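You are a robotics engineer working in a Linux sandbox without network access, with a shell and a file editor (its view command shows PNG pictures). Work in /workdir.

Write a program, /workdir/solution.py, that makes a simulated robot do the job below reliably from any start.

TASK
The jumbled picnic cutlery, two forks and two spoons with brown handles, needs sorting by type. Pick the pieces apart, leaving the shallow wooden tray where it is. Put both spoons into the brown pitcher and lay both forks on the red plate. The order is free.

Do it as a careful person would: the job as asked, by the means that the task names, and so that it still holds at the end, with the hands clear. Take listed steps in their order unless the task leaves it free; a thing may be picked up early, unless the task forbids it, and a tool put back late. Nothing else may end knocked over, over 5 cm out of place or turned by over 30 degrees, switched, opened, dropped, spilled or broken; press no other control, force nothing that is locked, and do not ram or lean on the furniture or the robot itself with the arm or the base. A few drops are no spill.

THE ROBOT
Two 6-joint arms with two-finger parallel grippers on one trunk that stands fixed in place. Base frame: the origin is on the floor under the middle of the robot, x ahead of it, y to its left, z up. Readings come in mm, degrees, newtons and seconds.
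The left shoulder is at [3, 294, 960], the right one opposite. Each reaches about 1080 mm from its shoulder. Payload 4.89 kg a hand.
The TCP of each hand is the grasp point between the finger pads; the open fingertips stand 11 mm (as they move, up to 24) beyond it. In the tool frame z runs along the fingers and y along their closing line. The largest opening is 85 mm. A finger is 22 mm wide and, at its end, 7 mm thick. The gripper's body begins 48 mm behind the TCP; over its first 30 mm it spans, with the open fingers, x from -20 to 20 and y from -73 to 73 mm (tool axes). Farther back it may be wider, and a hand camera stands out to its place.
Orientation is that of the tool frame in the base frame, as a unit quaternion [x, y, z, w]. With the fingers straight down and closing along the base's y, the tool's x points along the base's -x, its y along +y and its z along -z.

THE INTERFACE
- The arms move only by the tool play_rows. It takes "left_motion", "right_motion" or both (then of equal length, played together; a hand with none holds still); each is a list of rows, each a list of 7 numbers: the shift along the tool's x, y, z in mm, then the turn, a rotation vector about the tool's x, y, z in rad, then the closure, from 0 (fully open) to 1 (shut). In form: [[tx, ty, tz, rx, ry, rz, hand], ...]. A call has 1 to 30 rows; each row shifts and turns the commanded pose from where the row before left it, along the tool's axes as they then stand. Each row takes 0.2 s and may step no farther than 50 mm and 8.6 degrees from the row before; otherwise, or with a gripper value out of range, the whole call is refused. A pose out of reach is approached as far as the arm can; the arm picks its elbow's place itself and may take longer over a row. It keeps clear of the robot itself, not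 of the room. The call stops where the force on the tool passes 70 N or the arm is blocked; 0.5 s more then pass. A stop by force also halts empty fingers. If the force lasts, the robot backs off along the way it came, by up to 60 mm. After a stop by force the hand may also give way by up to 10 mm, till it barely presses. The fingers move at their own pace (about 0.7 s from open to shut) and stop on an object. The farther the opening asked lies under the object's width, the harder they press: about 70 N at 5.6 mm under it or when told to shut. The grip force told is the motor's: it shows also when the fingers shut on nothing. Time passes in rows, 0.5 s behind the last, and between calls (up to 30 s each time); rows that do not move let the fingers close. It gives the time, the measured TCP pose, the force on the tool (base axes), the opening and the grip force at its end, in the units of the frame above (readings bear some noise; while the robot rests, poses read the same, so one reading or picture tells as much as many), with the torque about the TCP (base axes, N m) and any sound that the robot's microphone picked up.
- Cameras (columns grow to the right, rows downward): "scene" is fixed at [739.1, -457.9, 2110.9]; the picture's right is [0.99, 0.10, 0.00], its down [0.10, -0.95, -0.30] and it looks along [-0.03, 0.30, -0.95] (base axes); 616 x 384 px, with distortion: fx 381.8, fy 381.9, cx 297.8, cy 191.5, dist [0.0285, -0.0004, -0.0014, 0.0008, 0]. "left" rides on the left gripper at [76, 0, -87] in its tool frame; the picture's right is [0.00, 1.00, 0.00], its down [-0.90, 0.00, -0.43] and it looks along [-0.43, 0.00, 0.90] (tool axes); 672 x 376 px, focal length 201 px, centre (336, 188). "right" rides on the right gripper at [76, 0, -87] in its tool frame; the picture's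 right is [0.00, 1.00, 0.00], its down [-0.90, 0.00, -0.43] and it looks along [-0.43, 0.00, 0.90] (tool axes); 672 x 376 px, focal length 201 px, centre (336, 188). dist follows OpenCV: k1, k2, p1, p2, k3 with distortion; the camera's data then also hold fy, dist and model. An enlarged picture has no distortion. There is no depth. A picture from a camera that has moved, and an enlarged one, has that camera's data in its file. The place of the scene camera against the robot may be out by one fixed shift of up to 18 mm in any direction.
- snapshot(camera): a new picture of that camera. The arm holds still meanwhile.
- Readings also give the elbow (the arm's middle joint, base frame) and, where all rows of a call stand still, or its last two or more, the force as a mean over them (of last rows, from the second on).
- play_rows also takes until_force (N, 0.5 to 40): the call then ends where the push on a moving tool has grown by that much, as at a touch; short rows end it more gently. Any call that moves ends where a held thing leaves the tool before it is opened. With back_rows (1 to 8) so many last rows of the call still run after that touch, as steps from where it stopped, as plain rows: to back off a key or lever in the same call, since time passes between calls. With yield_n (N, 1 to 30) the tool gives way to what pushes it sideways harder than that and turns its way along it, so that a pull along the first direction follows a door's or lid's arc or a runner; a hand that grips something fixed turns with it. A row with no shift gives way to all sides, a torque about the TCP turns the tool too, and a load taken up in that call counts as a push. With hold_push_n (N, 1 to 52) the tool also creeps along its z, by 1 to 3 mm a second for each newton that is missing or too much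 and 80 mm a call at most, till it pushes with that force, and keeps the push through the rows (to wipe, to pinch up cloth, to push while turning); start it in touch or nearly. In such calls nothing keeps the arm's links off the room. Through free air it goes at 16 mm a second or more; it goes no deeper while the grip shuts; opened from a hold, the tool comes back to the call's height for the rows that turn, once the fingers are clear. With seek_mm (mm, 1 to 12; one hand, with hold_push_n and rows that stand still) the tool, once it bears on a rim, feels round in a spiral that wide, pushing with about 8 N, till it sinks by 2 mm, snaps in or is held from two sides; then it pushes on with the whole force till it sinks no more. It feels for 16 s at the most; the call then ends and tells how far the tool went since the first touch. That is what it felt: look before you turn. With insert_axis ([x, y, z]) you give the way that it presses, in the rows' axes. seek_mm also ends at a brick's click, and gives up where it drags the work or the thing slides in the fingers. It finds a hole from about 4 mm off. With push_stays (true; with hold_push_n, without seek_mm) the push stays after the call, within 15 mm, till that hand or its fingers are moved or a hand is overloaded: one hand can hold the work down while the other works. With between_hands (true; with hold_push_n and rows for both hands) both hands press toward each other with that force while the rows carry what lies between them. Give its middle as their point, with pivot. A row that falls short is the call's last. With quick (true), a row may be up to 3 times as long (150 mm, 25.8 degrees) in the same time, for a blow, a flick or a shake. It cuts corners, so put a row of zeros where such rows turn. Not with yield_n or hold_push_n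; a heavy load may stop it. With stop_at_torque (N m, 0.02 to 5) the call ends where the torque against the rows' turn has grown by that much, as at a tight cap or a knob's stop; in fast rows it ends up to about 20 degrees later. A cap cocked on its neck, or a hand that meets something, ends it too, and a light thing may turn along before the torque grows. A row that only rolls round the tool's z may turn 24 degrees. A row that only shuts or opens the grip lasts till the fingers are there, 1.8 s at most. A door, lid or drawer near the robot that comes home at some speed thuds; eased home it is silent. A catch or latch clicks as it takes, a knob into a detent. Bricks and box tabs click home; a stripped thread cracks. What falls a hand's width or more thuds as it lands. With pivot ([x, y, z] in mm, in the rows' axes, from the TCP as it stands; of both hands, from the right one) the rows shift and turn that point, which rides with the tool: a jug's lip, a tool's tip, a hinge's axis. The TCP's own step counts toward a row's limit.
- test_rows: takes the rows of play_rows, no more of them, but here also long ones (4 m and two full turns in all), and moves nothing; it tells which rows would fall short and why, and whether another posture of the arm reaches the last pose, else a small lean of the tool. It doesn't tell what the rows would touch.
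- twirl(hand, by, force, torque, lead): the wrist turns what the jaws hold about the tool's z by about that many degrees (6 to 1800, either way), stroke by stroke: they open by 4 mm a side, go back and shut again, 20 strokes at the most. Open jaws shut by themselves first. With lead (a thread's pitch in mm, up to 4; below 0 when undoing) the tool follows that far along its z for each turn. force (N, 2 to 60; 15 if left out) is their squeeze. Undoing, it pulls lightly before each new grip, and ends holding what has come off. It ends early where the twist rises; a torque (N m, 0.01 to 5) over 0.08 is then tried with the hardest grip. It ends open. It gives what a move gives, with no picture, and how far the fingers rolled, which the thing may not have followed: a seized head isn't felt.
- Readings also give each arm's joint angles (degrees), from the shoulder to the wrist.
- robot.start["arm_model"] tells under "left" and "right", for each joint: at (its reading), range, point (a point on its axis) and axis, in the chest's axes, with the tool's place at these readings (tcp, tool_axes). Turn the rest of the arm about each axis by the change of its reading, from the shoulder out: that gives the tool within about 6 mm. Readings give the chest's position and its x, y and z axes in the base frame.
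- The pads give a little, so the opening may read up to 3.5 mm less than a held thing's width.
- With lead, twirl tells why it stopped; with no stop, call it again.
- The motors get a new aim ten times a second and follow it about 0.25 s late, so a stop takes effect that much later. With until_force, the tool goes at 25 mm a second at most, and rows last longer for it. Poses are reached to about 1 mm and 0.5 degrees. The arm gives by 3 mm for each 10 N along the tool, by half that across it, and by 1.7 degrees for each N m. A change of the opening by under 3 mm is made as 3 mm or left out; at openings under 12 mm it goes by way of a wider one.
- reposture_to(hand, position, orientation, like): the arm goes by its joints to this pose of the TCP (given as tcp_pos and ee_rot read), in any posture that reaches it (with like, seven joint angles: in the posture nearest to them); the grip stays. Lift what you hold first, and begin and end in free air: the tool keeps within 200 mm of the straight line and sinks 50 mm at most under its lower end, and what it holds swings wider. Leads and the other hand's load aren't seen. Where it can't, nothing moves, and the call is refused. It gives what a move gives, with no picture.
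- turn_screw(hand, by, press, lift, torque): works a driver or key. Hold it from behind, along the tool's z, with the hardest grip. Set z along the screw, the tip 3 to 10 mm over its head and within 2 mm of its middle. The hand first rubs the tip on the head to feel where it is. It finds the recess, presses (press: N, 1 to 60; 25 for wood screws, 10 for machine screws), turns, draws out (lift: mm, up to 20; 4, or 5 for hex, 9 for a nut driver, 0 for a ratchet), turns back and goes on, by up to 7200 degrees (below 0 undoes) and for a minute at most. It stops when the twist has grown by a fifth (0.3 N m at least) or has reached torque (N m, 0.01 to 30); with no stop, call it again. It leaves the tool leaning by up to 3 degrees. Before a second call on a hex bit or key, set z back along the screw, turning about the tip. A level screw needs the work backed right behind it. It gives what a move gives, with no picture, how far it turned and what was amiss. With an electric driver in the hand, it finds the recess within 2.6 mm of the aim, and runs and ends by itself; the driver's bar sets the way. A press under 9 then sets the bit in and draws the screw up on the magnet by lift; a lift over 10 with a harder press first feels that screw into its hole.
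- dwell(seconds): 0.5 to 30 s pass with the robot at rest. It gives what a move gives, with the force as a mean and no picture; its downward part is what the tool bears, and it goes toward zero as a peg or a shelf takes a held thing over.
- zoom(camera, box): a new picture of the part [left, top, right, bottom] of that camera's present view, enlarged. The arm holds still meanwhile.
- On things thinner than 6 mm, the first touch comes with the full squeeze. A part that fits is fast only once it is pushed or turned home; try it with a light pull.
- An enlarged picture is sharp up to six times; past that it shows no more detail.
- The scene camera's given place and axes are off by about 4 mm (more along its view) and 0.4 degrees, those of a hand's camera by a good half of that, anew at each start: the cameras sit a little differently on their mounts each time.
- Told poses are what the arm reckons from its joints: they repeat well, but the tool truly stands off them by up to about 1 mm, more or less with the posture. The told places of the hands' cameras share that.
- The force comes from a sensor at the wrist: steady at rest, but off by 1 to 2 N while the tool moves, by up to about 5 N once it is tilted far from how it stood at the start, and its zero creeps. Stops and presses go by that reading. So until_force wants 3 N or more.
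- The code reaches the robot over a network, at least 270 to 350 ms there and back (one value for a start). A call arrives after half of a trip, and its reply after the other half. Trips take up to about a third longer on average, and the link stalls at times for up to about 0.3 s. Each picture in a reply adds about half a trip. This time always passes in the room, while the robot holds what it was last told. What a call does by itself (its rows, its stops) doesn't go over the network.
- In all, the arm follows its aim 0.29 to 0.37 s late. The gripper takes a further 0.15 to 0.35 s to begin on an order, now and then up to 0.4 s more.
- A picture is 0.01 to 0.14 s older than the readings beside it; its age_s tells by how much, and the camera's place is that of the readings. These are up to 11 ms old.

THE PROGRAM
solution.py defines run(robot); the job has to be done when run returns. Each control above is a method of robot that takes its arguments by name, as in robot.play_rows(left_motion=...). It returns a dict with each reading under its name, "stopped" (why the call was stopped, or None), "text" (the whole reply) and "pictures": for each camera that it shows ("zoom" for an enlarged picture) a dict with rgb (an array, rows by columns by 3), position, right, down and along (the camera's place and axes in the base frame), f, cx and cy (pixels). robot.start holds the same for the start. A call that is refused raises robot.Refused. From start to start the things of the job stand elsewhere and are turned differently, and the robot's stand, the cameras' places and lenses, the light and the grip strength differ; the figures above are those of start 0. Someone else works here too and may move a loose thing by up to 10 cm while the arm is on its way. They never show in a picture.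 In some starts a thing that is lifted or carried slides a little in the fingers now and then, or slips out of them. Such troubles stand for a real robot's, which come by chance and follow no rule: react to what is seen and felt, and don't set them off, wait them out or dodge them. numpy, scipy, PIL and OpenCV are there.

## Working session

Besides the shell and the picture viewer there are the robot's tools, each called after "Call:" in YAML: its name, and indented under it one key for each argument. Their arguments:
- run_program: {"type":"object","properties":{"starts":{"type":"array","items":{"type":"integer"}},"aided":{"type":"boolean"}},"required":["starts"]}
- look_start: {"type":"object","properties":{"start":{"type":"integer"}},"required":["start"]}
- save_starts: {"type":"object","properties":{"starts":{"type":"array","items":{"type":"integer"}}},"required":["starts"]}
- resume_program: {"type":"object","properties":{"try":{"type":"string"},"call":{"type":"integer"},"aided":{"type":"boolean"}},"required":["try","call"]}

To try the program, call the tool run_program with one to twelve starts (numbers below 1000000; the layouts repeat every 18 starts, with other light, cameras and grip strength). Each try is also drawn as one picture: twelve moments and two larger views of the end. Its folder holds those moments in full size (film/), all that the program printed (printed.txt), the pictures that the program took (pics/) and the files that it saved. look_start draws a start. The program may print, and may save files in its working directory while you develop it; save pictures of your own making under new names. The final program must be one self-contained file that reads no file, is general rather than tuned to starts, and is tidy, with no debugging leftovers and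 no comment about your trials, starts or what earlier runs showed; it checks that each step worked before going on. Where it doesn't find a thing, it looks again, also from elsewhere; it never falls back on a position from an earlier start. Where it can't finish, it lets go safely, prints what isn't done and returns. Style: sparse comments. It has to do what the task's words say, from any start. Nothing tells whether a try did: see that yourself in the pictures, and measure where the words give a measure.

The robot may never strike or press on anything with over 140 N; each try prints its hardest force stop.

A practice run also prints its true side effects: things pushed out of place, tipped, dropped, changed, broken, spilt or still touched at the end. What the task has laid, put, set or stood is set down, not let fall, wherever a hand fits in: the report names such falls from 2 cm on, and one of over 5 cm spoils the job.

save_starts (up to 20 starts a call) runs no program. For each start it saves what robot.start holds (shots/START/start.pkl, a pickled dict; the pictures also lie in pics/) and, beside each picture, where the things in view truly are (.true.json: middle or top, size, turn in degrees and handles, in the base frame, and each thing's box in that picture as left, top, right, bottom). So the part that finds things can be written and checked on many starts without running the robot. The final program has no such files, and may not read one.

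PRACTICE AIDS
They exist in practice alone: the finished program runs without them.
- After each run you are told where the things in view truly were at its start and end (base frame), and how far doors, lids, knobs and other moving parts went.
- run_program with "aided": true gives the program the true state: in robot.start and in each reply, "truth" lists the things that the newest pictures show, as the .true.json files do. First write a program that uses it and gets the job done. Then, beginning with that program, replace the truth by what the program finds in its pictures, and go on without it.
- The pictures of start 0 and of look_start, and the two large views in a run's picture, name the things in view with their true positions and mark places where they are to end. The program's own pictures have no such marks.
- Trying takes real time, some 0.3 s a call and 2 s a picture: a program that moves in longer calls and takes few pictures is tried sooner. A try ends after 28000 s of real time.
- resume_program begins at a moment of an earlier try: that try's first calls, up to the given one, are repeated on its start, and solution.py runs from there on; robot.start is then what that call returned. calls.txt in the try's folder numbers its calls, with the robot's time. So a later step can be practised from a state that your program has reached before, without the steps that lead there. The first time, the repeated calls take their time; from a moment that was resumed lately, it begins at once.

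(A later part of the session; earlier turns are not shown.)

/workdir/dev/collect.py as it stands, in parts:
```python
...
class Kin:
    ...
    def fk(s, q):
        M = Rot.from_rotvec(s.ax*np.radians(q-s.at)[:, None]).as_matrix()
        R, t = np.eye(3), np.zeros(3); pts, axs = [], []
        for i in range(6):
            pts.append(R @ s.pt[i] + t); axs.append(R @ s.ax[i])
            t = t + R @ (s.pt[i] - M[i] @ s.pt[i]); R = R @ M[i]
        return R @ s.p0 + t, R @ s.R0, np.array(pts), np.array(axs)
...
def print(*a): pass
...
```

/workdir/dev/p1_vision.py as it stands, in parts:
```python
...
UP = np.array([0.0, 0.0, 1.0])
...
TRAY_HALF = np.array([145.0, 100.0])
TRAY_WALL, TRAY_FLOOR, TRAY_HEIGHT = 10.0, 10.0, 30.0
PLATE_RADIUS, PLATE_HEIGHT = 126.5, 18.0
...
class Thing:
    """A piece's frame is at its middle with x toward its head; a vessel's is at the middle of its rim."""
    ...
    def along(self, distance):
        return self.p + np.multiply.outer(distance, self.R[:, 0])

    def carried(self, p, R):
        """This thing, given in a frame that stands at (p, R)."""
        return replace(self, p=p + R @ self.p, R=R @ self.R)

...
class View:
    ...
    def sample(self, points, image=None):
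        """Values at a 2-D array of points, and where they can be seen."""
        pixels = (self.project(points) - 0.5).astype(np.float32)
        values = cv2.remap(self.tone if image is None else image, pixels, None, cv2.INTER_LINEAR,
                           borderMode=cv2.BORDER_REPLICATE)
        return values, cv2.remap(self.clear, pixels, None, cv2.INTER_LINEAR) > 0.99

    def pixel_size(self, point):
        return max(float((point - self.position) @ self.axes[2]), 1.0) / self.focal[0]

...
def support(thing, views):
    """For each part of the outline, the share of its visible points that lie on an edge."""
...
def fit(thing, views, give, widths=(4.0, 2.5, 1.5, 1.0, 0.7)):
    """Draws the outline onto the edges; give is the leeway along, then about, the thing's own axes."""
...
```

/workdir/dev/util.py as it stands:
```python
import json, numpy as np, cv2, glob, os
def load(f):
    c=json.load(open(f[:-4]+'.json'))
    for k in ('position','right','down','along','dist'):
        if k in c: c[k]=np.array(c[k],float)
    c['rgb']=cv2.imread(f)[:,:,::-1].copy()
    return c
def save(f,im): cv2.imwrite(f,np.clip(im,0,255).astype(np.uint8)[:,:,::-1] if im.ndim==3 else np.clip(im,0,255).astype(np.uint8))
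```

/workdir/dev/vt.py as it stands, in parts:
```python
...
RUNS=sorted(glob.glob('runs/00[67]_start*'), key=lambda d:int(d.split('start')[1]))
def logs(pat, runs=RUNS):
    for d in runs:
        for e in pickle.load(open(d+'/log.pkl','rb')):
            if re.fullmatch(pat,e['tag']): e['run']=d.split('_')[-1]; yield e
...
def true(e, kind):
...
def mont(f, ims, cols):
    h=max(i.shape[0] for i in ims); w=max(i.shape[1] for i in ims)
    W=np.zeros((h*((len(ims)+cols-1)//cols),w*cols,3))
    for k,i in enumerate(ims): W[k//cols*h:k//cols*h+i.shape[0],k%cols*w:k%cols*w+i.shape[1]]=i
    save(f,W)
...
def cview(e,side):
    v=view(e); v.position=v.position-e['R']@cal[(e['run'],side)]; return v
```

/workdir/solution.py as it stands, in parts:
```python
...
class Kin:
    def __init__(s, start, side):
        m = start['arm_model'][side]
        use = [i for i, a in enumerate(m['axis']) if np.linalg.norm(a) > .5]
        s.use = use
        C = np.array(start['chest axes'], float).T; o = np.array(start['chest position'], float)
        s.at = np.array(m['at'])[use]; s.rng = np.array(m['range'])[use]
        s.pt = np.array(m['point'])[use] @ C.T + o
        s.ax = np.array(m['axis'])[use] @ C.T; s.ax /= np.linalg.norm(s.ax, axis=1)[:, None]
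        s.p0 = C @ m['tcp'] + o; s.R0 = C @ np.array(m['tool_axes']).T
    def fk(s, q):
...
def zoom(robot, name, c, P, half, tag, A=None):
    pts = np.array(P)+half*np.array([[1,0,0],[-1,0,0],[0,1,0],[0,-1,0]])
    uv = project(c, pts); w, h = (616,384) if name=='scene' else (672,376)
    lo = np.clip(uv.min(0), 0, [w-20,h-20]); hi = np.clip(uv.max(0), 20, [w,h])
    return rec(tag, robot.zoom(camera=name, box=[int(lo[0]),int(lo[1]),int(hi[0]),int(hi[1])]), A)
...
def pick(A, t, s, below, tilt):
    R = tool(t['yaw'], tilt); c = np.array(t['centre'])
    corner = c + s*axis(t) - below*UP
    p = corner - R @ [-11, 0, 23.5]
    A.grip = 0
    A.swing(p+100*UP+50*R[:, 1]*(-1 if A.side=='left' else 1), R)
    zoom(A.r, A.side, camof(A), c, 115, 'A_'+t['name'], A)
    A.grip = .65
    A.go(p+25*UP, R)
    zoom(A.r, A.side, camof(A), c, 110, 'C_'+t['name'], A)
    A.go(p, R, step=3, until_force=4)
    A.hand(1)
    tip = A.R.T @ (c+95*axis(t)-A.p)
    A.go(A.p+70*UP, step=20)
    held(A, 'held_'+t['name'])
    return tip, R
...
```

View /workdir/pics/a.png

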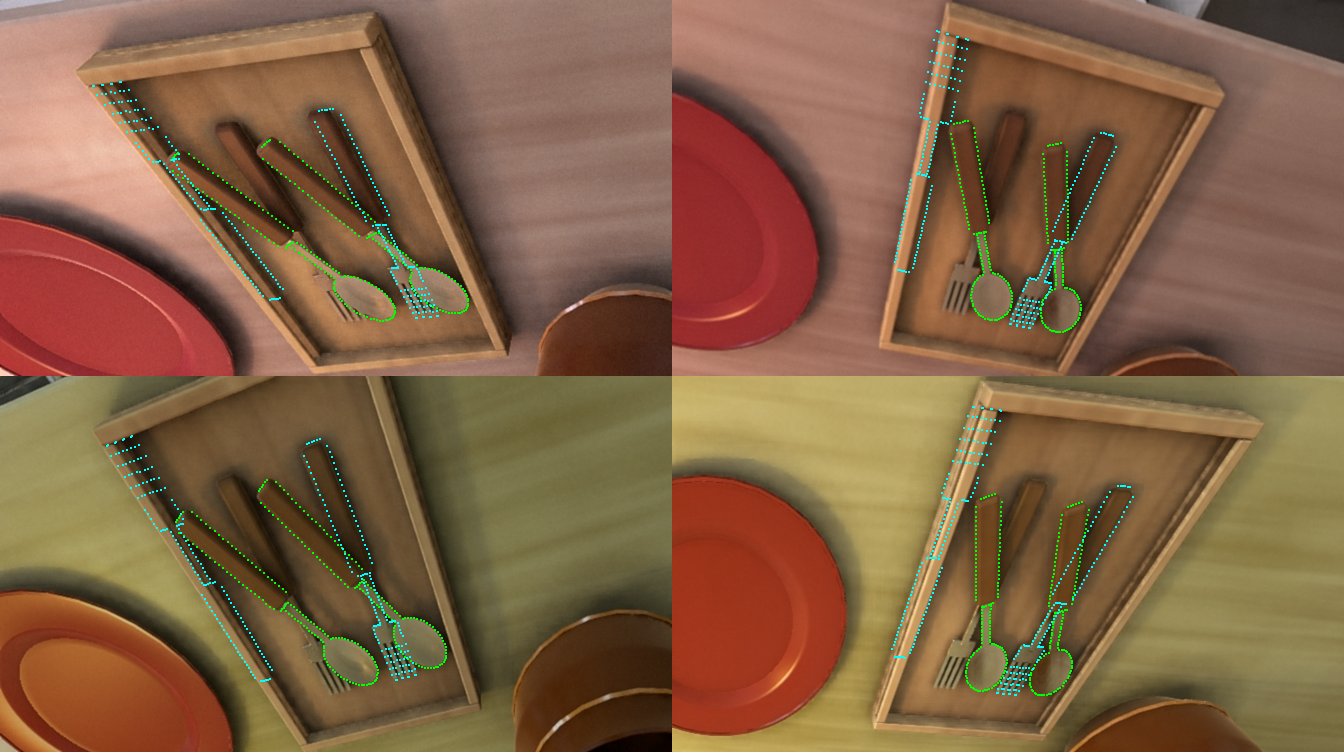

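```bash
cd /workdir && cat > dev/t12.py <<'EOF'
exec(open('dev/vt.py').read())
def handles(v,pit):
    ang=np.radians(np.arange(0,360,2.)); rad=np.arange(34,47,3.)
    ring=pit.p-55*UP+rad[:,None,None]*np.c_[np.cos(ang),np.sin(ang),0*ang]
    rgb,seen=v.sample(ring,cv2.GaussianBlur(v.rgb,(0,0),1.2/v.pixel_size(pit.p)))
    warm=np.log(np.maximum(rgb[...,0]+rgb[...,1]-rgb[...,2],0)+10)
    gain=(warm-np.median(warm,axis=1,keepdims=True)).min(0)
    return gain
for e in logs('inside'):
    v=cview(e,'left'); pit=true(e,'pitcher')[0]; f=fit(pit,[v],[10,10,2,.01,.01,.01],(4,3,2,1.5))
    g=handles(v,f); n=len([t for t in e['truth'] if t['name']=='spoon' and np.linalg.norm((np.array(t['centre'])-pit.p)[:2])<80])
    print(e['run'],n,(f.p-pit.p).round(),'%.2f'%f.score,'max %.2f'%g.max(),[int((g>th).sum()*2) for th in (.2,.3,.4,.5)])
print('tray')
for kind,side in (('spoon','left'),('fork','right')):
    for a,c in list(zip(list(logs('A_'+kind)),list(logs('C_'+kind))))[::3]:
        l=next(logs('over_left',[d for d in RUNS if d.endswith(a['run'])])); fk=true(l,'fork'); T=Thing('tray',np.r_[(fk[0].p+fk[-1].p)[:2]/2,fk[0].p[2]+14.5],fk[0].R)
        vs=[cview(a,side),cview(c,side)]; f=fit(T,vs,[5,5,5,.01,.01,1],(2.5,1.5,1,.7)); print(a['run'],side,f.p-T.p,support(f,vs))
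print('held')
for e in list(logs('held.?_(spoon|fork)'))[::4]:
    kind=e['tag'].split('_')[1]; v=cview(e,'left' if kind=='spoon' else 'right')
    if e['width']<10 or not true(e,kind): continue
    t=min(true(e,kind),key=lambda t:np.linalg.norm(t.p-e['p']))
    a=np.radians(41 if kind=='spoon' else 65); R=np.array([[np.sin(a),0,np.cos(a)],[0,-1,0],[np.cos(a),0,-np.sin(a)]]).T
    h=Thing(kind,np.array([40,0,68.5] if kind=='spoon' else [16,0,31.5]),R).carried(e['p'],e['R'])
    f=fit(h,[v],[6,2,4,.1,6,2]); tip=e['R'].T@(f.along(95)-t.along(95)); tip0=e['R'].T@(h.along(95)-t.along(95))
    print(e['run'],e['tag'],'prior tip err',tip0.round(1),'fit',tip.round(1),'mid',(e['R'].T@(f.p-t.p)).round(1),support(f,[v]))
EOF
python3 dev/t12.py
```

```text
start0 1 [ 2. -2.  2.] 0.96 max 0.58 [40, 24, 20, 16]
start0 2 [ 2. -2.  3.] 0.95 max 0.91 [40, 40, 34, 22]
start1 1 [4. 0. 2.] 0.96 max 0.93 [54, 30, 26, 26]
start1 2 [4. 0. 2.] 0.99 max 0.75 [52, 42, 40, 36]
start2 1 [ 3. -2.  2.] 0.99 max 0.93 [34, 28, 26, 26]
start2 2 [ 3. -1.  2.] 0.99 max 0.86 [66, 64, 46, 44]
start3 1 [ 2. -3.  2.] 0.99 max 0.94 [46, 26, 26, 26]
start3 2 [ 2. -3.  2.] 0.99 max 0.95 [60, 56, 48, 44]
start6 1 [ 2. -1.  2.] 0.99 max 0.50 [62, 38, 20, 0]
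start6 2 [ 2. -1.  2.] 0.99 max 1.12 [80, 54, 48, 46]
start9 1 [ 3. -0.  3.] 0.99 max 0.83 [40, 28, 28, 24]
start9 2 [3. 0. 3.] 0.99 max 0.76 [50, 48, 40, 38]
start14 1 [ 2. -1.  3.] 0.99 max 0.54 [38, 18, 4, 4]
start14 2 [3. 0. 3.] 0.98 max 0.96 [68, 42, 34, 24]
start15 1 [1. 0. 3.] 0.97 max 1.01 [38, 24, 24, 24]
start15 2 [2. 0. 3.] 0.99 max 0.86 [52, 50, 42, 40]
start16 1 [ 3. -0.  1.] 0.99 max 0.44 [36, 12, 2, 0]
start16 2 [3. 0. 2.] 0.99 max 0.91 [50, 30, 28, 26]
start17 1 [ 2. -2.  3.] 0.99 max 0.88 [46, 30, 28, 26]
start17 2 [ 2. -1.  3.] 0.99 max 0.86 [36, 26, 26, 26]
tray
start0 left [ 0.86 -1.26 -2.39] [0.14 0.97 0.8  0.98]
start1 left [ 1.62  1.2  -2.83] [0.69 0.99 0.07 0.98]
start3 left [ 1.28 -1.53 -2.36] [0.   0.98 0.84 0.98]
start6 left [-0.53 -0.33 -3.54] [0.27 0.97 0.08 0.88]
start9 left [-0.39  0.53 -2.78] [0.07 0.98 0.   0.83]
start14 left [-0.26  0.46 -2.18] [0.14 0.98 0.   0.84]
start16 left [ 1.98  0.61 -2.7 ] [0.   0.97 0.75 0.97]
start17 left [-0.94 -0.81 -2.41] [0.14 0.97 0.   0.95]
start0 right [-0.03 -0.65 -2.  ] [0.   0.98 0.   0.96]
start1 right [-0.03 -1.53 -1.67] [0.   0.98 0.   0.99]
start3 right [-0.    0.07 -2.4 ] [0.   0.98 0.   0.98]
start6 right [ 0.    0.14 -1.99] [0.   0.97 0.   0.98]
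start14 right [-0.11  1.07 -1.94] [0.   0.99 0.   0.98]
start16 right [ 0.05 -0.56 -3.47] [0.   0.98 0.   0.97]
held
start0 held_spoon prior tip err [-0.3 -0.1  0.1] fit [-0.4  0.9  0.6] mid [-0.7  1.2  0.8] [0.98 0.98 0.76]
start0 held2_spoon prior tip err [-11.5   0.5  11.4] fit [-12.1  -0.   12.2] mid [ 0.3 -0.3 -0.5] [0.96 1.   0.95]
start0 held_fork prior tip err [0.2 0.7 0.7] fit [ 0.8  1.3 -3. ] mid [-0.5  1.1 -0.2] [0.82 0.93 0.84]
start1 held3_spoon prior tip err [-10.9   0.1  12.2] fit [-10.7  -1.8  12.4] mid [-0.9  0.9  2.4] [0.99 0.99 0.89]
start1 held_fork prior tip err [-1.   0.8 -0.4] fit [0.4 2.1 0.5] mid [ 1.   1.  -0.9] [0.39 0.97 0.89]
start2 held_spoon prior tip err [ 1.1 -0.6 -0.6] fit [-0.  -0.5  3.1] mid [1.  0.2 2.2] [0.8  0.98 0.86]
start2 held2_spoon prior tip err [-14.2  -0.4  10.1] fit [-19.5   0.9  18.7] mid [ 0.2  0.1 -1.5] [0.92 1.   0.97]
start2 held_fork prior tip err [ 0.  -0.7  0.6] fit [ 0.3 -1.1 -1.2] mid [-0.3 -1.   0.1] [0.33 0.99 0.91]
start3 held3_spoon prior tip err [-10.7  -0.5  11.8] fit [-11.6  -0.9  16.4] mid [2.  0.3 2.7] [0.84 0.98 0.97]
start3 held_fork prior tip err [ 0.3 -0.1  0.4] fit [ 0.3 -0.5 -0.2] mid [ 0.3 -0.7 -0.2] [0.69 0.98 0.86]
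start6 held_spoon prior tip err [ 1.2 -0.3 -0.4] fit [-1.1 -0.8  1.4] mid [-1.3 -0.   1.6] [0.98 0.96 0.67]
start6 held2_spoon prior tip err [-10.9   0.3  12.7] fit [-17.6   0.5  16.2] mid [-0.2  0.4 -1.6] [0.94 1.   0.93]
start6 held_fork prior tip err [0.2 0.7 0.8] fit [ 0.6  0.  -1.7] mid [ 0.  -0.2 -0.4] [0.38 0.97 0.9 ]
start9 held2_spoon prior tip err [-11.1   0.7  11.4] fit [-11.8  -1.4  13.1] mid [ 1.3 -0.3 -0.3] [0.89 1.   0.97]
start9 held3_spoon prior tip err [-11.8  -0.   13. ] fit [-11.6  -1.9  12.1] mid [-0.  -0.6  0.1] [0.99 1.   0.87]
start14 held_spoon prior tip err [-1.1 -1.3  0.8] fit [ 1.3 -1.3  1. ] mid [ 0.7 -0.9  1.5] [0.94 0.98 0.87]
start14 held2_fork prior tip err [-1.4 -0.4  0.5] fit [-1.2 -0.4  0.9] mid [ 0.4 -0.7 -2.3] [0.38 1.   0.96]
start15 held2_spoon prior tip err [-12.6   1.2  11.6] fit [-11.8  -0.   11.1] mid [-1.1  0.5  0.2] [0.99 1.   0.99]
start15 held3_spoon prior tip err [-11.4   0.2   9.2] fit [-11.4  -0.5  13.8] mid [0.6 1.3 1.9] [0.86 0.99 0.95]
start16 held3_spoon prior tip err [-10.2  -1.4   9.8] fit [-9.7 -3.2 10.1] mid [-0.6 -0.5  0.7] [0.99 0.99 0.91]
start16 held_fork prior tip err [ 0.  -0.   0.1] fit [ 0.2 -0.6 -1.3] mid [-0.6 -0.5  0.3] [0.38 0.95 0.9 ]
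start17 held_spoon prior tip err [-1.8 -3.   1.5] fit [-1.4 -1.   1.6] mid [-1.1 -0.3  1.3] [0.99 0.96 0.7 ]
start17 held2_spoon prior tip err [-11.1  -0.1  10.6] fit [-10.6   2.2  10.3] mid [-0.2 -0.3 -0.2] [0.89 1.   0.98]
```

```bash
cd /workdir && sed -i 's/TRAY_WALL, TRAY_FLOOR, TRAY_HEIGHT = 10.0, 10.0, 30.0/TRAY_WALL, TRAY_FLOOR, TRAY_HEIGHT = 10.0, 10.0, 28.0/' dev/p1_vision.py && cat > dev/t13.py <<'EOF'
exec(open('dev/vt.py').read())
from scipy import ndimage
ims=[]
def count(v,pit,dbg=None):
    ang=np.radians(np.arange(0,360,1.5)); rad=np.arange(32,50,2.)
    ring=pit.p-55*UP+rad[:,None,None]*np.c_[np.cos(ang),np.sin(ang),0*ang]
    rgb,seen=v.sample(ring,cv2.GaussianBlur(v.rgb,(0,0),.8/v.pixel_size(pit.p)))
    warm=np.log(np.maximum(rgb[...,0]+rgb[...,1]-rgb[...,2],0)+10)
    d=np.roll(warm,-1,1)-np.roll(warm,1,1); n=[]
    for r,w,g in zip(rad,warm,d):
        step=r*np.radians(1.5)
        best=np.max([np.minimum(np.roll(g,k),-np.roll(g,-k2)) for k in range(int(6.5/step),int(12/step)+1) for k2 in (k,k+1)],0)
        c=0
        while best.max()>.18 and c<4:
            i=best.argmax(); best[(np.arange(-int(14/step),int(14/step)+1)+i)%len(best)]=0; c+=1
        n.append(c)
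    ims.append(cv2.resize(255*(rgb/255)**.5,None,fx=4,fy=4,interpolation=cv2.INTER_NEAREST))
    return n
for e in logs('inside'):
    v=cview(e,'left'); pit=true(e,'pitcher')[0]; f=fit(pit,[v],[10,10,2,.01,.01,.01],(4,3,2,1.5))
    n=len([t for t in e['truth'] if t['name']=='spoon' and np.linalg.norm((np.array(t['centre'])-pit.p)[:2])<80])
    print(e['run'],n,count(v,f))
mont('pics/a.png',ims,1)
EOF
python3 dev/t13.py
```

```text
start0 1 [1, 1, 1, 1, 1, 1, 1, 1, 1]
start0 2 [1, 2, 2, 2, 3, 2, 3, 2, 2]
start1 1 [1, 1, 2, 2, 2, 2, 2, 2, 1]
start1 2 [1, 1, 2, 3, 4, 4, 4, 3, 4]
start2 1 [1, 1, 1, 1, 1, 1, 1, 1, 1]
start2 2 [1, 2, 3, 2, 4, 3, 4, 2, 2]
start3 1 [1, 1, 1, 2, 1, 1, 1, 1, 1]
start3 2 [1, 1, 2, 2, 3, 3, 2, 2, 3]
start6 1 [0, 0, 1, 1, 1, 1, 1, 1, 1]
start6 2 [2, 2, 2, 3, 4, 4, 4, 4, 3]
start9 1 [1, 1, 1, 2, 1, 2, 1, 1, 1]
start9 2 [1, 1, 1, 3, 3, 4, 3, 2, 2]
start14 1 [0, 1, 1, 1, 1, 1, 1, 1, 1]
start14 2 [1, 1, 2, 2, 2, 2, 2, 2, 2]
start15 1 [2, 1, 1, 2, 2, 2, 2, 1, 1]
start15 2 [3, 3, 2, 3, 4, 2, 2, 2, 2]
start16 1 [0, 1, 0, 1, 1, 1, 1, 1, 1]
start16 2 [1, 1, 1, 2, 1, 2, 1, 2, 2]
start17 1 [1, 1, 1, 1, 1, 1, 1, 1, 1]
start17 2 [1, 1, 2, 3, 1, 2, 2, 2, 2]
```

View /workdir/pics/a.png

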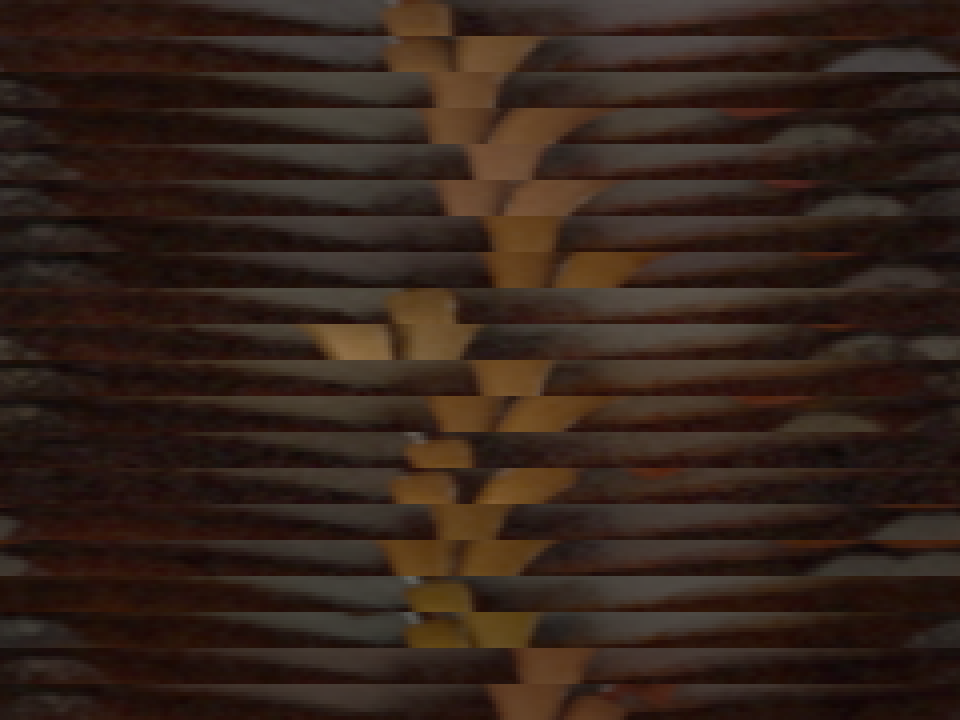

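```bash
cd /workdir && cat > dev/t13.py <<'EOF'
exec(open('dev/vt.py').read())
def count(v,pit):
    ang=np.radians(np.arange(0,360,1.)); rad=np.arange(42,60,2.)
    ring=pit.p-55*UP+rad[:,None,None]*np.c_[np.cos(ang),np.sin(ang),0*ang]
    rgb,seen=v.sample(ring,cv2.GaussianBlur(v.rgb,(0,0),1./v.pixel_size(pit.p)))
    out=[]
    for w in (np.log(np.maximum(rgb[...,0]+rgb[...,1]-rgb[...,2],0)+10),):
        g=w-np.median(w,axis=1,keepdims=True)
        for th in (.45,): out.append(((g>th).mean(1)*2*np.pi*rad).round())
        warm=rgb[...,0]>1.25*rgb[...,2]
        out.append((((g>.4)&warm).mean(1)*2*np.pi*rad).round())
    return out
for e in logs('inside'):
    v=cview(e,'left'); pit=true(e,'pitcher')[0]; f=fit(pit,[v],[10,10,2,.01,.01,.01],(4,3,2,1.5))
    n=len([t for t in e['truth'] if t['name']=='spoon' and np.linalg.norm((np.array(t['centre'])-pit.p)[:2])<80])
    print(e['run'],n,*count(v,f))
EOF
python3 dev/t13.py
```

```text
start0 1 [49. 28. 20. 20. 20. 21. 21. 21. 21.] [53. 37. 20. 21. 20. 21. 21. 22. 21.]
start0 2 [49. 39. 39. 40. 40. 40. 41. 40. 40.] [60. 45. 40. 40. 41. 41. 41. 40. 40.]
start1 1 [58. 48. 26. 20. 19. 20. 19. 20. 20.] [65. 55. 30. 20. 20. 20. 21. 20. 20.]
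start1 2 [63. 75. 65. 54. 55. 55. 53. 50. 42.] [70. 84. 70. 63. 58. 57. 57. 53. 51.]
start2 1 [39. 29. 22. 20. 20. 20. 20. 21. 20.] [45. 36. 23. 20. 20. 20. 21. 22. 20.]
start2 2 [54. 58. 59. 46. 45. 41. 41. 40. 39.] [65. 73. 65. 51. 49. 45. 45. 44. 42.]
start3 1 [42. 41. 35. 21. 20. 21. 22. 21. 21.] [46. 46. 42. 21. 21. 21. 27. 27. 22.]
start3 2 [51. 69. 59. 56. 50. 50. 49. 41. 40.] [54. 73. 71. 59. 51. 52. 57. 57. 46.]
start6 1 [77. 56. 36. 22. 22. 21. 22. 22. 22.] [78. 60. 43. 22. 22. 22. 23. 22. 22.]
start6 2 [77. 71. 48. 45. 43. 43. 42. 42. 42.] [83. 78. 56. 48. 45. 44. 43. 43. 43.]
start9 1 [43. 38. 20. 21. 20. 20. 20. 20. 20.] [55. 40. 21. 21. 20. 20. 21. 21. 20.]
start9 2 [54. 68. 70. 72. 75. 77. 79. 65. 39.] [66. 74. 70. 74. 76. 78. 80. 77. 63.]
start14 1 [72. 39. 21. 20. 22. 22. 23. 22. 22.] [76. 46. 26. 22. 22. 22. 23. 22. 22.]
start14 2 [86. 60. 47. 45. 48. 54. 51. 55. 59.] [92. 71. 52. 45. 54. 58. 57. 62. 61.]
start15 1 [29. 18. 22. 31. 44. 43. 40. 44. 66.] [42. 32. 41. 42. 52. 56. 52. 65. 85.]
start15 2 [40. 39. 39. 43. 47. 42. 40. 40. 40.] [45. 48. 41. 58. 57. 47. 47. 50. 56.]
start16 1 [66. 47. 19. 20. 21. 21. 21. 22. 22.] [69. 54. 35. 20. 21. 21. 21. 22. 22.]
start16 2 [54. 53. 38. 39. 38. 39. 40. 40. 40.] [66. 56. 43. 39. 39. 40. 40. 40. 42.]
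start17 1 [41. 38. 21. 20. 19. 20. 23. 21. 37.] [50. 43. 31. 21. 21. 20. 28. 44. 60.]
start17 2 [49. 38. 39. 39. 40. 40. 41. 46. 50.] [59. 41. 39. 39. 40. 41. 46. 51. 57.]
```

```bash
cd /workdir && python3 - <<'EOF'
import pickle
for i in range(18):
    s=pickle.load(open(f'shots/{i}/start.pkl','rb'))
    print(i,[(k in s['pictures']['left'], k in s['pictures']['right']) for k in ('dist',)], s['pictures']['left']['f'], s['pictures']['right']['f'], s['pictures']['left']['rgb'].shape, s['left_tcp_pos'], s['right_tcp_pos'], s['left_joint angles'][3:], s['right_joint angles'][3:], s['left_width'])
print(s.keys())
EOF
cat runs/007_start7/calls.txt | tail -12 | cut -c1-220; cat runs/007_start7/out.txt | tail -4 | cut -c1-300
```

```text
0 [(False, False)] 200.8 200.8 (376, 672, 3) [363.4, 135.9, 1300.7] [471.8, -302.3, 1268.5] [74.1, 65.5, 90.0, 24.3] [79.2, 70.7, 90.0, -2.3] 85.1
1 [(False, False)] 200.8 200.8 (376, 672, 3) [361.0, 145.0, 1318.6] [357.5, -150.8, 1275.6] [71.2, 62.7, 90.1, 23.5] [80.7, 68.9, 90.0, 22.7] 85.2
2 [(False, False)] 200.8 200.8 (376, 672, 3) [361.8, 141.1, 1264.9] [355.0, -155.7, 1335.9] [81.7, 70.7, 90.0, 23.7] [68.5, 59.7, 90.0, 22.1] 85.1
3 [(False, False)] 200.8 200.8 (376, 672, 3) [359.2, 146.7, 1267.9] [358.3, -148.4, 1297.8] [81.8, 70.1, 90.0, 23.1] [76.0, 65.7, 90.0, 23.0] 85.3
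4 [(False, False)] 200.8 200.8 (376, 672, 3) [359.6, 146.4, 1291.1] [441.0, -174.4, 1259.9] [77.2, 66.8, 90.0, 23.0] [77.8, 72.3, 90.0, 15.6] 85.2
5 [(False, False)] 200.8 200.8 (376, 672, 3) [366.2, 126.7, 1330.7] [337.3, -191.8, 1351.9] [66.6, 61.1, 89.9, 25.3] [68.5, 56.0, 90.0, 17.5] 85.2
6 [(False, False)] 200.8 200.8 (376, 672, 3) [375.2, 98.7, 1269.8] [350.9, -165.2, 1330.6] [76.2, 70.8, 90.0, 28.3] [70.7, 60.2, 90.0, 20.9] 85.3
7 [(False, False)] 200.8 200.8 (376, 672, 3) [369.5, 118.9, 1266.7] [351.9, -163.3, 1320.1] [79.1, 70.9, 90.0, 26.1] [72.8, 61.8, 90.0, 21.2] 85.3
8 [(False, False)] 200.8 200.8 (376, 672, 3) [352.3, 162.6, 1300.1] [359.4, -146.0, 1322.3] [77.0, 64.9, 90.0, 21.2] [70.6, 62.0, 89.9, 23.1] 85.1
9 [(False, False)] 200.8 200.8 (376, 672, 3) [348.7, 170.3, 1317.6] [417.2, -225.1, 1280.2] [74.1, 62.0, 90.0, 20.3] [79.2, 68.3, 89.9, 9.3] 85.1
10 [(False, False)] 200.8 200.8 (376, 672, 3) [349.8, 167.7, 1280.9] [440.3, -177.1, 1260.1] [81.3, 67.4, 90.0, 20.6] [78.1, 72.4, 90.0, 15.3] 85.3
11 [(False, False)] 200.8 200.8 (376, 672, 3) [428.5, 203.3, 1267.2] [376.1, -94.5, 1303.0] [79.4, 70.7, 90.0, 12.1] [69.0, 65.8, 90.0, 28.7] 85.2
12 [(False, False)] 200.8 200.8 (376, 672, 3) [421.5, 217.8, 1263.1] [351.0, -164.1, 1313.7] [81.8, 71.1, 90.0, 10.3] [74.3, 62.9, 90.1, 21.0] 85.1
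13 [(False, False)] 200.8 200.8 (376, 672, 3) [366.9, 126.6, 1274.4] [366.4, -126.3, 1274.4] [78.4, 69.6, 90.0, 25.3] [78.4, 69.6, 90.0, 25.3] 85.2
14 [(False, False)] 200.8 200.8 (376, 672, 3) [354.5, 157.8, 1315.8] [378.1, -87.8, 1259.1] [73.2, 62.7, 90.0, 21.8] [77.2, 72.6, 90.0, 29.4] 85.1
15 [(False, False)] 200.8 200.8 (376, 672, 3) [428.2, 204.6, 1257.9] [427.3, -205.4, 1258.1] [81.3, 72.1, 90.0, 12.1] [81.5, 72.2, 90.0, 11.9] 85.2
16 [(False, False)] 200.8 200.8 (376, 672, 3) [348.2, 171.1, 1302.3] [376.1, -94.2, 1295.6] [77.3, 64.2, 90.0, 20.2] [70.5, 66.8, 90.0, 28.6] 85.2
17 [(False, False)] 200.8 200.8 (376, 672, 3) [363.1, 135.9, 1265.4] [371.9, -111.1, 1264.7] [81.2, 70.9, 90.0, 24.3] [78.6, 71.4, 90.0, 27.0] 85.3
dict_keys(['stopped', 'text', 'time', 'left_tcp_pos', 'left_ee_rot', 'left_force', 'left_torque', 'left_width', 'left_grip_force', 'left_joint angles', 'left_elbow', 'right_tcp_pos', 'right_ee_rot', 'right_force', 'right_torque', 'right_width', 'right_grip_force', 'right_joint angles', 'right_elbow', 'chest position', 'chest axes', 'pictures', 'arm_model'])
6 7.1 s zoom
7 10.1 s play_rows
8 10.6 s zoom
9 15.7 s play_rows
10 16.1 s zoom
11 18.4 s play_rows
12 18.9 s zoom
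13 21.9 s play_rows
14 23.7 s play_rows
15 25.5 s play_rows
16 26.0 s zoom
17 26.5 s snapshot
LOST
 scene [('spoon', 814, 32, 910, 21, 2), ('tcher', 998, 226, 984, -37, 0), ('spoon', 828, -21, 917, 22, 3), ('fork', 823, 51, 906, 0, 1), ('plate', 798, -265, 902, 83, 0), ('fork', 827, -19, 906, 4, 0)]
```

```bash
cd /workdir && cat > dev/p1_vision.py <<'EOF'
"""Sorts cutlery: two spoons go into the pitcher, two forks onto the plate.

Lengths are in mm and angles in degrees. Things are found by fitting their outlines to picture edges.
"""
from collections import namedtuple
from dataclasses import dataclass, replace
from itertools import product

import cv2
import numpy as np
from scipy import fft
from scipy.spatial.transform import Rotation

UP = np.array([0.0, 0.0, 1.0])

HALF_LENGTH = 95.0
HANDLE_FRONT, HEAD_START = -5.0, 40.0
HANDLE_HALF_WIDTH, HANDLE_HALF_HEIGHT, NECK_HALF_WIDTH = 8.5, 5.5, 3.2
HEAD_HALF_WIDTH = {"spoon": 19.0, "fork": 11.5}
TRAY_HALF, TRAY_WALL, TRAY_FLOOR = np.array([145.0, 100.0]), 10.0, 10.0
PLATE_RADIUS = 126.5
PLATE_PROFILE = ([74, 92, PLATE_RADIUS, PLATE_RADIUS + 2], [8, 17, 21, 0])
PITCHER_RADIUS, PITCHER_BELLY, PITCHER_DEPTH = 80.5, 95.0, 177.0
RIM_HEIGHT = {"tray": 28.0, "plate": 18.0, "pitcher": 185.0}
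FULL_OPENING = 85.0
HELD_WIDTHS = (8.0, 23.0)


class Trouble(Exception):
    """A step did not work, so the things have to be looked at again."""


# ---------------------------------------------------------------- geometry


def toward(heading):
    return np.array([np.cos(np.radians(heading)), np.sin(np.radians(heading)), 0.0])


def heading_of(vector):
    return float(np.degrees(np.arctan2(vector[1], vector[0])))


def wrapped(angle):
    return (angle + 180) % 360 - 180


def plan_distance(a, b):
    return np.linalg.norm((a - b)[..., :2], axis=-1)


def turn(axis, degrees):
    return Rotation.from_rotvec(np.radians(degrees) * np.asarray(axis, float)).as_matrix()


def angle_between(a, b):
    return float(np.degrees(Rotation.from_matrix(a.T @ b).magnitude()))


def lattice(xs, ys, zs):
    return np.array(list(product(xs, ys, zs)), float)


def beyond(a, b):
    """Signed distance from a corner-shaped region, given the signed distances from its two faces."""
    return np.hypot(np.maximum(a, 0), np.maximum(b, 0)) + np.minimum(np.maximum(a, b), 0)


@dataclass(eq=False)
class Thing:
    """A piece's frame is at its middle with x toward its head; a vessel's is at the middle of its rim."""
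    kind: str
    p: np.ndarray
    R: np.ndarray
    score: float = 0.0

    @property
    def heading(self):
        return heading_of(self.R[:, 0])

    def along(self, distance):
        return self.p + np.multiply.outer(distance, self.R[:, 0])

    def local(self, points):
        return (points - self.p) @ self.R

    def carried(self, p, R):
        """This thing, given in a frame that stands at (p, R)."""
        return replace(self, p=p + R @ self.p, R=R @ self.R)

    def seen_from(self, p, R):
        return replace(self, p=R.T @ (self.p - p), R=R.T @ self.R)


def sections(kind):
    """Start, end, half width and half height of a piece's handle, neck and head."""
    return ((-HALF_LENGTH, HANDLE_FRONT, HANDLE_HALF_WIDTH, HANDLE_HALF_HEIGHT),
            (HANDLE_FRONT, HEAD_START, NECK_HALF_WIDTH, 1.5),
            (HEAD_START, HALF_LENGTH, HEAD_HALF_WIDTH[kind], 4.0 if kind == "spoon" else 1.5))


def piece_solids(piece, margin=0.0):
    return [piece.p + lattice(np.linspace(start - margin, end + margin, 7), [-wide - margin, wide + margin],
                              [-high, high]) @ piece.R.T for start, end, wide, high in sections(piece.kind)]


def piece_points(piece):
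    return np.vstack(piece_solids(piece))


# ---------------------------------------------------------------- outlines


def straight(a, b, spacing, part=0, half_height=0.0):
    """Outline rows (x, y, z, normal x, normal y, half height, part)."""
    a, b = np.array(a, float), np.array(b, float)
    length = np.linalg.norm(b - a)
    count = max(2, round(length / spacing))
    normal = np.array([b[1] - a[1], a[0] - b[0]]) / length
    return [[*(a + (b - a) * (i + 0.5) / count), *normal, half_height, part] for i in range(count)]


def oval(middle, a, b, count, part=0, half_height=0.0, gap=0.0):
    rows = []
    for t in np.linspace(gap - np.pi, np.pi - gap, count, endpoint=gap > 0):
        normal = np.array([b * np.cos(t), a * np.sin(t)])
        point = np.add(middle, [a * np.cos(t), b * np.sin(t), 0])
        rows.append([*point, *normal / np.linalg.norm(normal), half_height, part])
    return rows


def bar(x0, x1, y, half_width, spacing, part, half_height):
    return (straight([x0, y - half_width, 0], [x1, y - half_width, 0], spacing, part, half_height)
            + straight([x1, y + half_width, 0], [x0, y + half_width, 0], spacing, part, half_height))


def across(x, y0, y1, part, half_height):
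    return straight([x, y0, 0], [x, y1, 0], 2.0, part, half_height)


def rectangle(half):
    corners = [[-half[0], -half[1], 0], [half[0], -half[1], 0], [half[0], half[1], 0], [-half[0], half[1], 0]]
    return [row for i in range(4) for row in straight(corners[i - 1], corners[i], 8.0, part=i)]


def open_finger(side):
    """The visible edges of one pad, along the tool's y, z and x."""
    inner, outer, tip, root, top = side * FULL_OPENING / 2, side * 50.3, 5.15, -28.0, 13.1
    return (straight([inner, root + 2, top], [inner, tip - 2, top], 2.0, 0)
            + straight([inner, tip - 26, -9.9], [inner, tip - 8, -9.9], 1.5, 1)
            + straight([outer, root + 2, top], [outer, tip - 2, top], 2.0, 2)
            + straight([inner + side, tip, top], [outer - side, tip, top], 0.3, 3)
            + straight([inner + side, root, top], [outer - side, root, top], 0.3, 4))


def make_outlines():
    stem = (bar(-HALF_LENGTH + 3, HANDLE_FRONT - 3, 0, HANDLE_HALF_WIDTH, 3.5, 0, 3.0)
            + bar(HANDLE_FRONT + 2, HEAD_START - 1, 0, NECK_HALF_WIDTH, 3.0, 1, 1.2)
            + across(-HALF_LENGTH, 6, -6, 3, 3.0) + across(HANDLE_FRONT, -6, 6, 3, 3.0))
    bowl = oval([67, 0, 3], 28, HEAD_HALF_WIDTH["spoon"], 50, 2, 1.0, gap=0.25)
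    prongs = (bar(41, 57, 0, HEAD_HALF_WIDTH["fork"], 3.0, 2, 1.0)
              + across(HEAD_START, 11, 4, 3, 1.0) + across(HEAD_START, -4, -11, 3, 1.0))
    for y in (-9.9, -3.3, 3.3, 9.9):
        prongs += bar(60, 93, y, 1.7, 7.0, 2, 0.5) + across(HALF_LENGTH, y - 1, y + 1, 2, 0.5)
    outlines = {
        "spoon": stem + bowl,
        "fork": stem + prongs,
        "tray": rectangle(TRAY_HALF) + rectangle(TRAY_HALF - TRAY_WALL),
        "plate": oval([0, 0, 0], PLATE_RADIUS, PLATE_RADIUS, 120, half_height=1.5),
        "pitcher": oval([0, 0, 0], PITCHER_RADIUS, PITCHER_RADIUS, 100, half_height=1.0),
        "fingers": open_finger(-1) + open_finger(1),
    }
    return {kind: np.array(rows) for kind, rows in outlines.items()}


OUTLINES = make_outlines()


# ---------------------------------------------------------------- pictures


class View:
    def __init__(self, picture):
        self.position = np.array(picture["position"], float)
        self.axes = np.array([picture["right"], picture["down"], picture["along"]], float)
        self.focal = picture["f"]
        self.centre = np.array([picture["cx"], picture["cy"]])
        self.rgb = np.asarray(picture["rgb"], np.float32)
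        self.tone = np.log(cv2.GaussianBlur(self.rgb, (0, 0), 0.7) + 14)
        self.clear = np.ones(self.rgb.shape[:2], np.float32)
        self.size = np.array(self.clear.shape[::-1])

    def project(self, points):
        local = (points - self.position) @ self.axes.T
        return np.clip(local[..., :2] / np.maximum(local[..., 2:], 1.0) * self.focal + self.centre, -9000, 9000)

    def hide(self, solids):
        for corners in solids:
            cv2.fillConvexPoly(self.clear, cv2.convexHull(self.project(corners).astype(np.int32)), 0)

    def sample(self, points, image):
        """Values at a 2-D array of points, and where they can be seen."""
        pixels = (self.project(points) - 0.5).astype(np.float32)
        values = cv2.remap(image, pixels, None, cv2.INTER_LINEAR, borderMode=cv2.BORDER_REPLICATE)
        return values, cv2.remap(self.clear, pixels, None, cv2.INTER_LINEAR) > 0.99

    def pixel_size(self, point):
        return max(float((point - self.position) @ self.axes[2]), 1.0) / self.focal

    def colours(self, points):
        return self.sample(points, cv2.GaussianBlur(self.rgb, (0, 0), 1.5))

    def edge_map(self, middle, half, cell):
        """Edges on the level plane through middle: complex numbers of doubled angle whose size saturates at 1."""
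        xs, ys = (np.arange(-h, h + cell / 2, cell) for h in half)
        grid = middle + np.stack(np.meshgrid(xs, ys, [0.0], indexing="ij"), -1)[:, :, 0]
        blur = np.clip(0.4 * cell / self.pixel_size(middle), 0.3, 6.0)
        tone, seen = self.sample(grid, cv2.GaussianBlur(self.tone, (0, 0), blur))
        gx, gy = (cv2.Sobel(tone, cv2.CV_32F, dx, dy) / 8 for dx, dy in ((0, 1), (1, 0)))
        field = ((gx + 1j * gy) ** 2).sum(-1) / ((gx * gx + gy * gy).sum(-1) + 0.06 ** 2)
        return grid, (field * cv2.erode(seen.astype(np.uint8), np.ones((3, 3)))).astype(np.complex64)


def busiest_level(views, middle, half):
    """The height at which the edges in two views agree best."""
    def agreement(z):
        a, b = (view.edge_map(np.r_[middle[:2], z], half, 4.0)[1] for view in views)
        return (a * b.conj()).real.sum()
    return max(middle[2] + np.arange(-200, 200, 5), key=agreement)


def scan(views, kind, middle, half, cell, headings, most):
    """The best places for a level outline, with its frame within half of middle."""
    outline = OUTLINES[kind]
    parts = outline[:, 6].astype(int)
    shares = 1 / np.bincount(parts)[parts] / (parts.max() + 1)
    margin = np.linalg.norm(outline[:, :2], axis=1).max() + 2 * cell
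    grids, fields = zip(*(view.edge_map(middle, np.add(half, margin), cell) for view in views))
    shape = [fft.next_fast_len(n) for n in fields[0].shape]
    softness = np.exp(-2 * (0.8 * np.pi) ** 2 * np.add.outer(fft.fftfreq(shape[0]) ** 2, fft.fftfreq(shape[1]) ** 2))
    spectrum = fft.fft2(sum(fields) / len(views), shape) * softness.astype(np.float32)
    inner = tuple(slice(int(margin / cell), n - int(margin / cell)) for n in fields[0].shape)
    grid = grids[0][inner]
    best, best_heading = np.full(grid.shape[:2], -1.0), np.zeros(grid.shape[:2])
    for heading in headings:
        spin = np.exp(1j * np.radians(heading))
        spots = (outline[:, 0] + 1j * outline[:, 1]) * spin / cell
        stamp = np.zeros(shape, np.complex64)
        np.add.at(stamp, (np.rint(spots.real).astype(int), np.rint(spots.imag).astype(int)),
                  shares * ((outline[:, 3] + 1j * outline[:, 4]) * spin) ** 2)
        match = fft.ifft2(spectrum * fft.fft2(stamp).conj()).real[inner]
        best_heading[match > best] = heading
        best = np.maximum(best, match)
    found = []
    while len(found) < most and best.max() > 0.12:
        peak = np.unravel_index(best.argmax(), best.shape)
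        found.append(Thing(kind, grid[peak], turn(UP, best_heading[peak]), best[peak]))
        best[plan_distance(grid, grid[peak]) < 10] = -1
    return found


def silhouette(thing, view):
    """Points, normals and tangents of the outline as this view sees it."""
    outline = OUTLINES[thing.kind]
    points = thing.p + outline[:, :3] @ thing.R.T
    normals = outline[:, 3:5] @ thing.R[:, :2].T
    top, sight = thing.R[:, 2], view.position - points
    slant = (normals * sight).sum(1) / np.where(np.abs(sight @ top) < 1, 1, sight @ top)
    points = points - (np.tanh(6 * slant) * outline[:, 5])[:, None] * top
    return points, normals, np.cross(top, normals)


def edge_profiles(thing, view, reach):
    """Offsets across the outline, the edge strength there for each of its points, and which can be seen."""
    points, normals, tangents = silhouette(thing, view)
    step = max(0.6 * view.pixel_size(thing.p), reach / 14, 0.25)
    offsets = step * np.arange(-np.ceil(reach / step) - 1, np.ceil(reach / step) + 1.5)
    line = points[:, None] + offsets[:, None] * normals[:, None]
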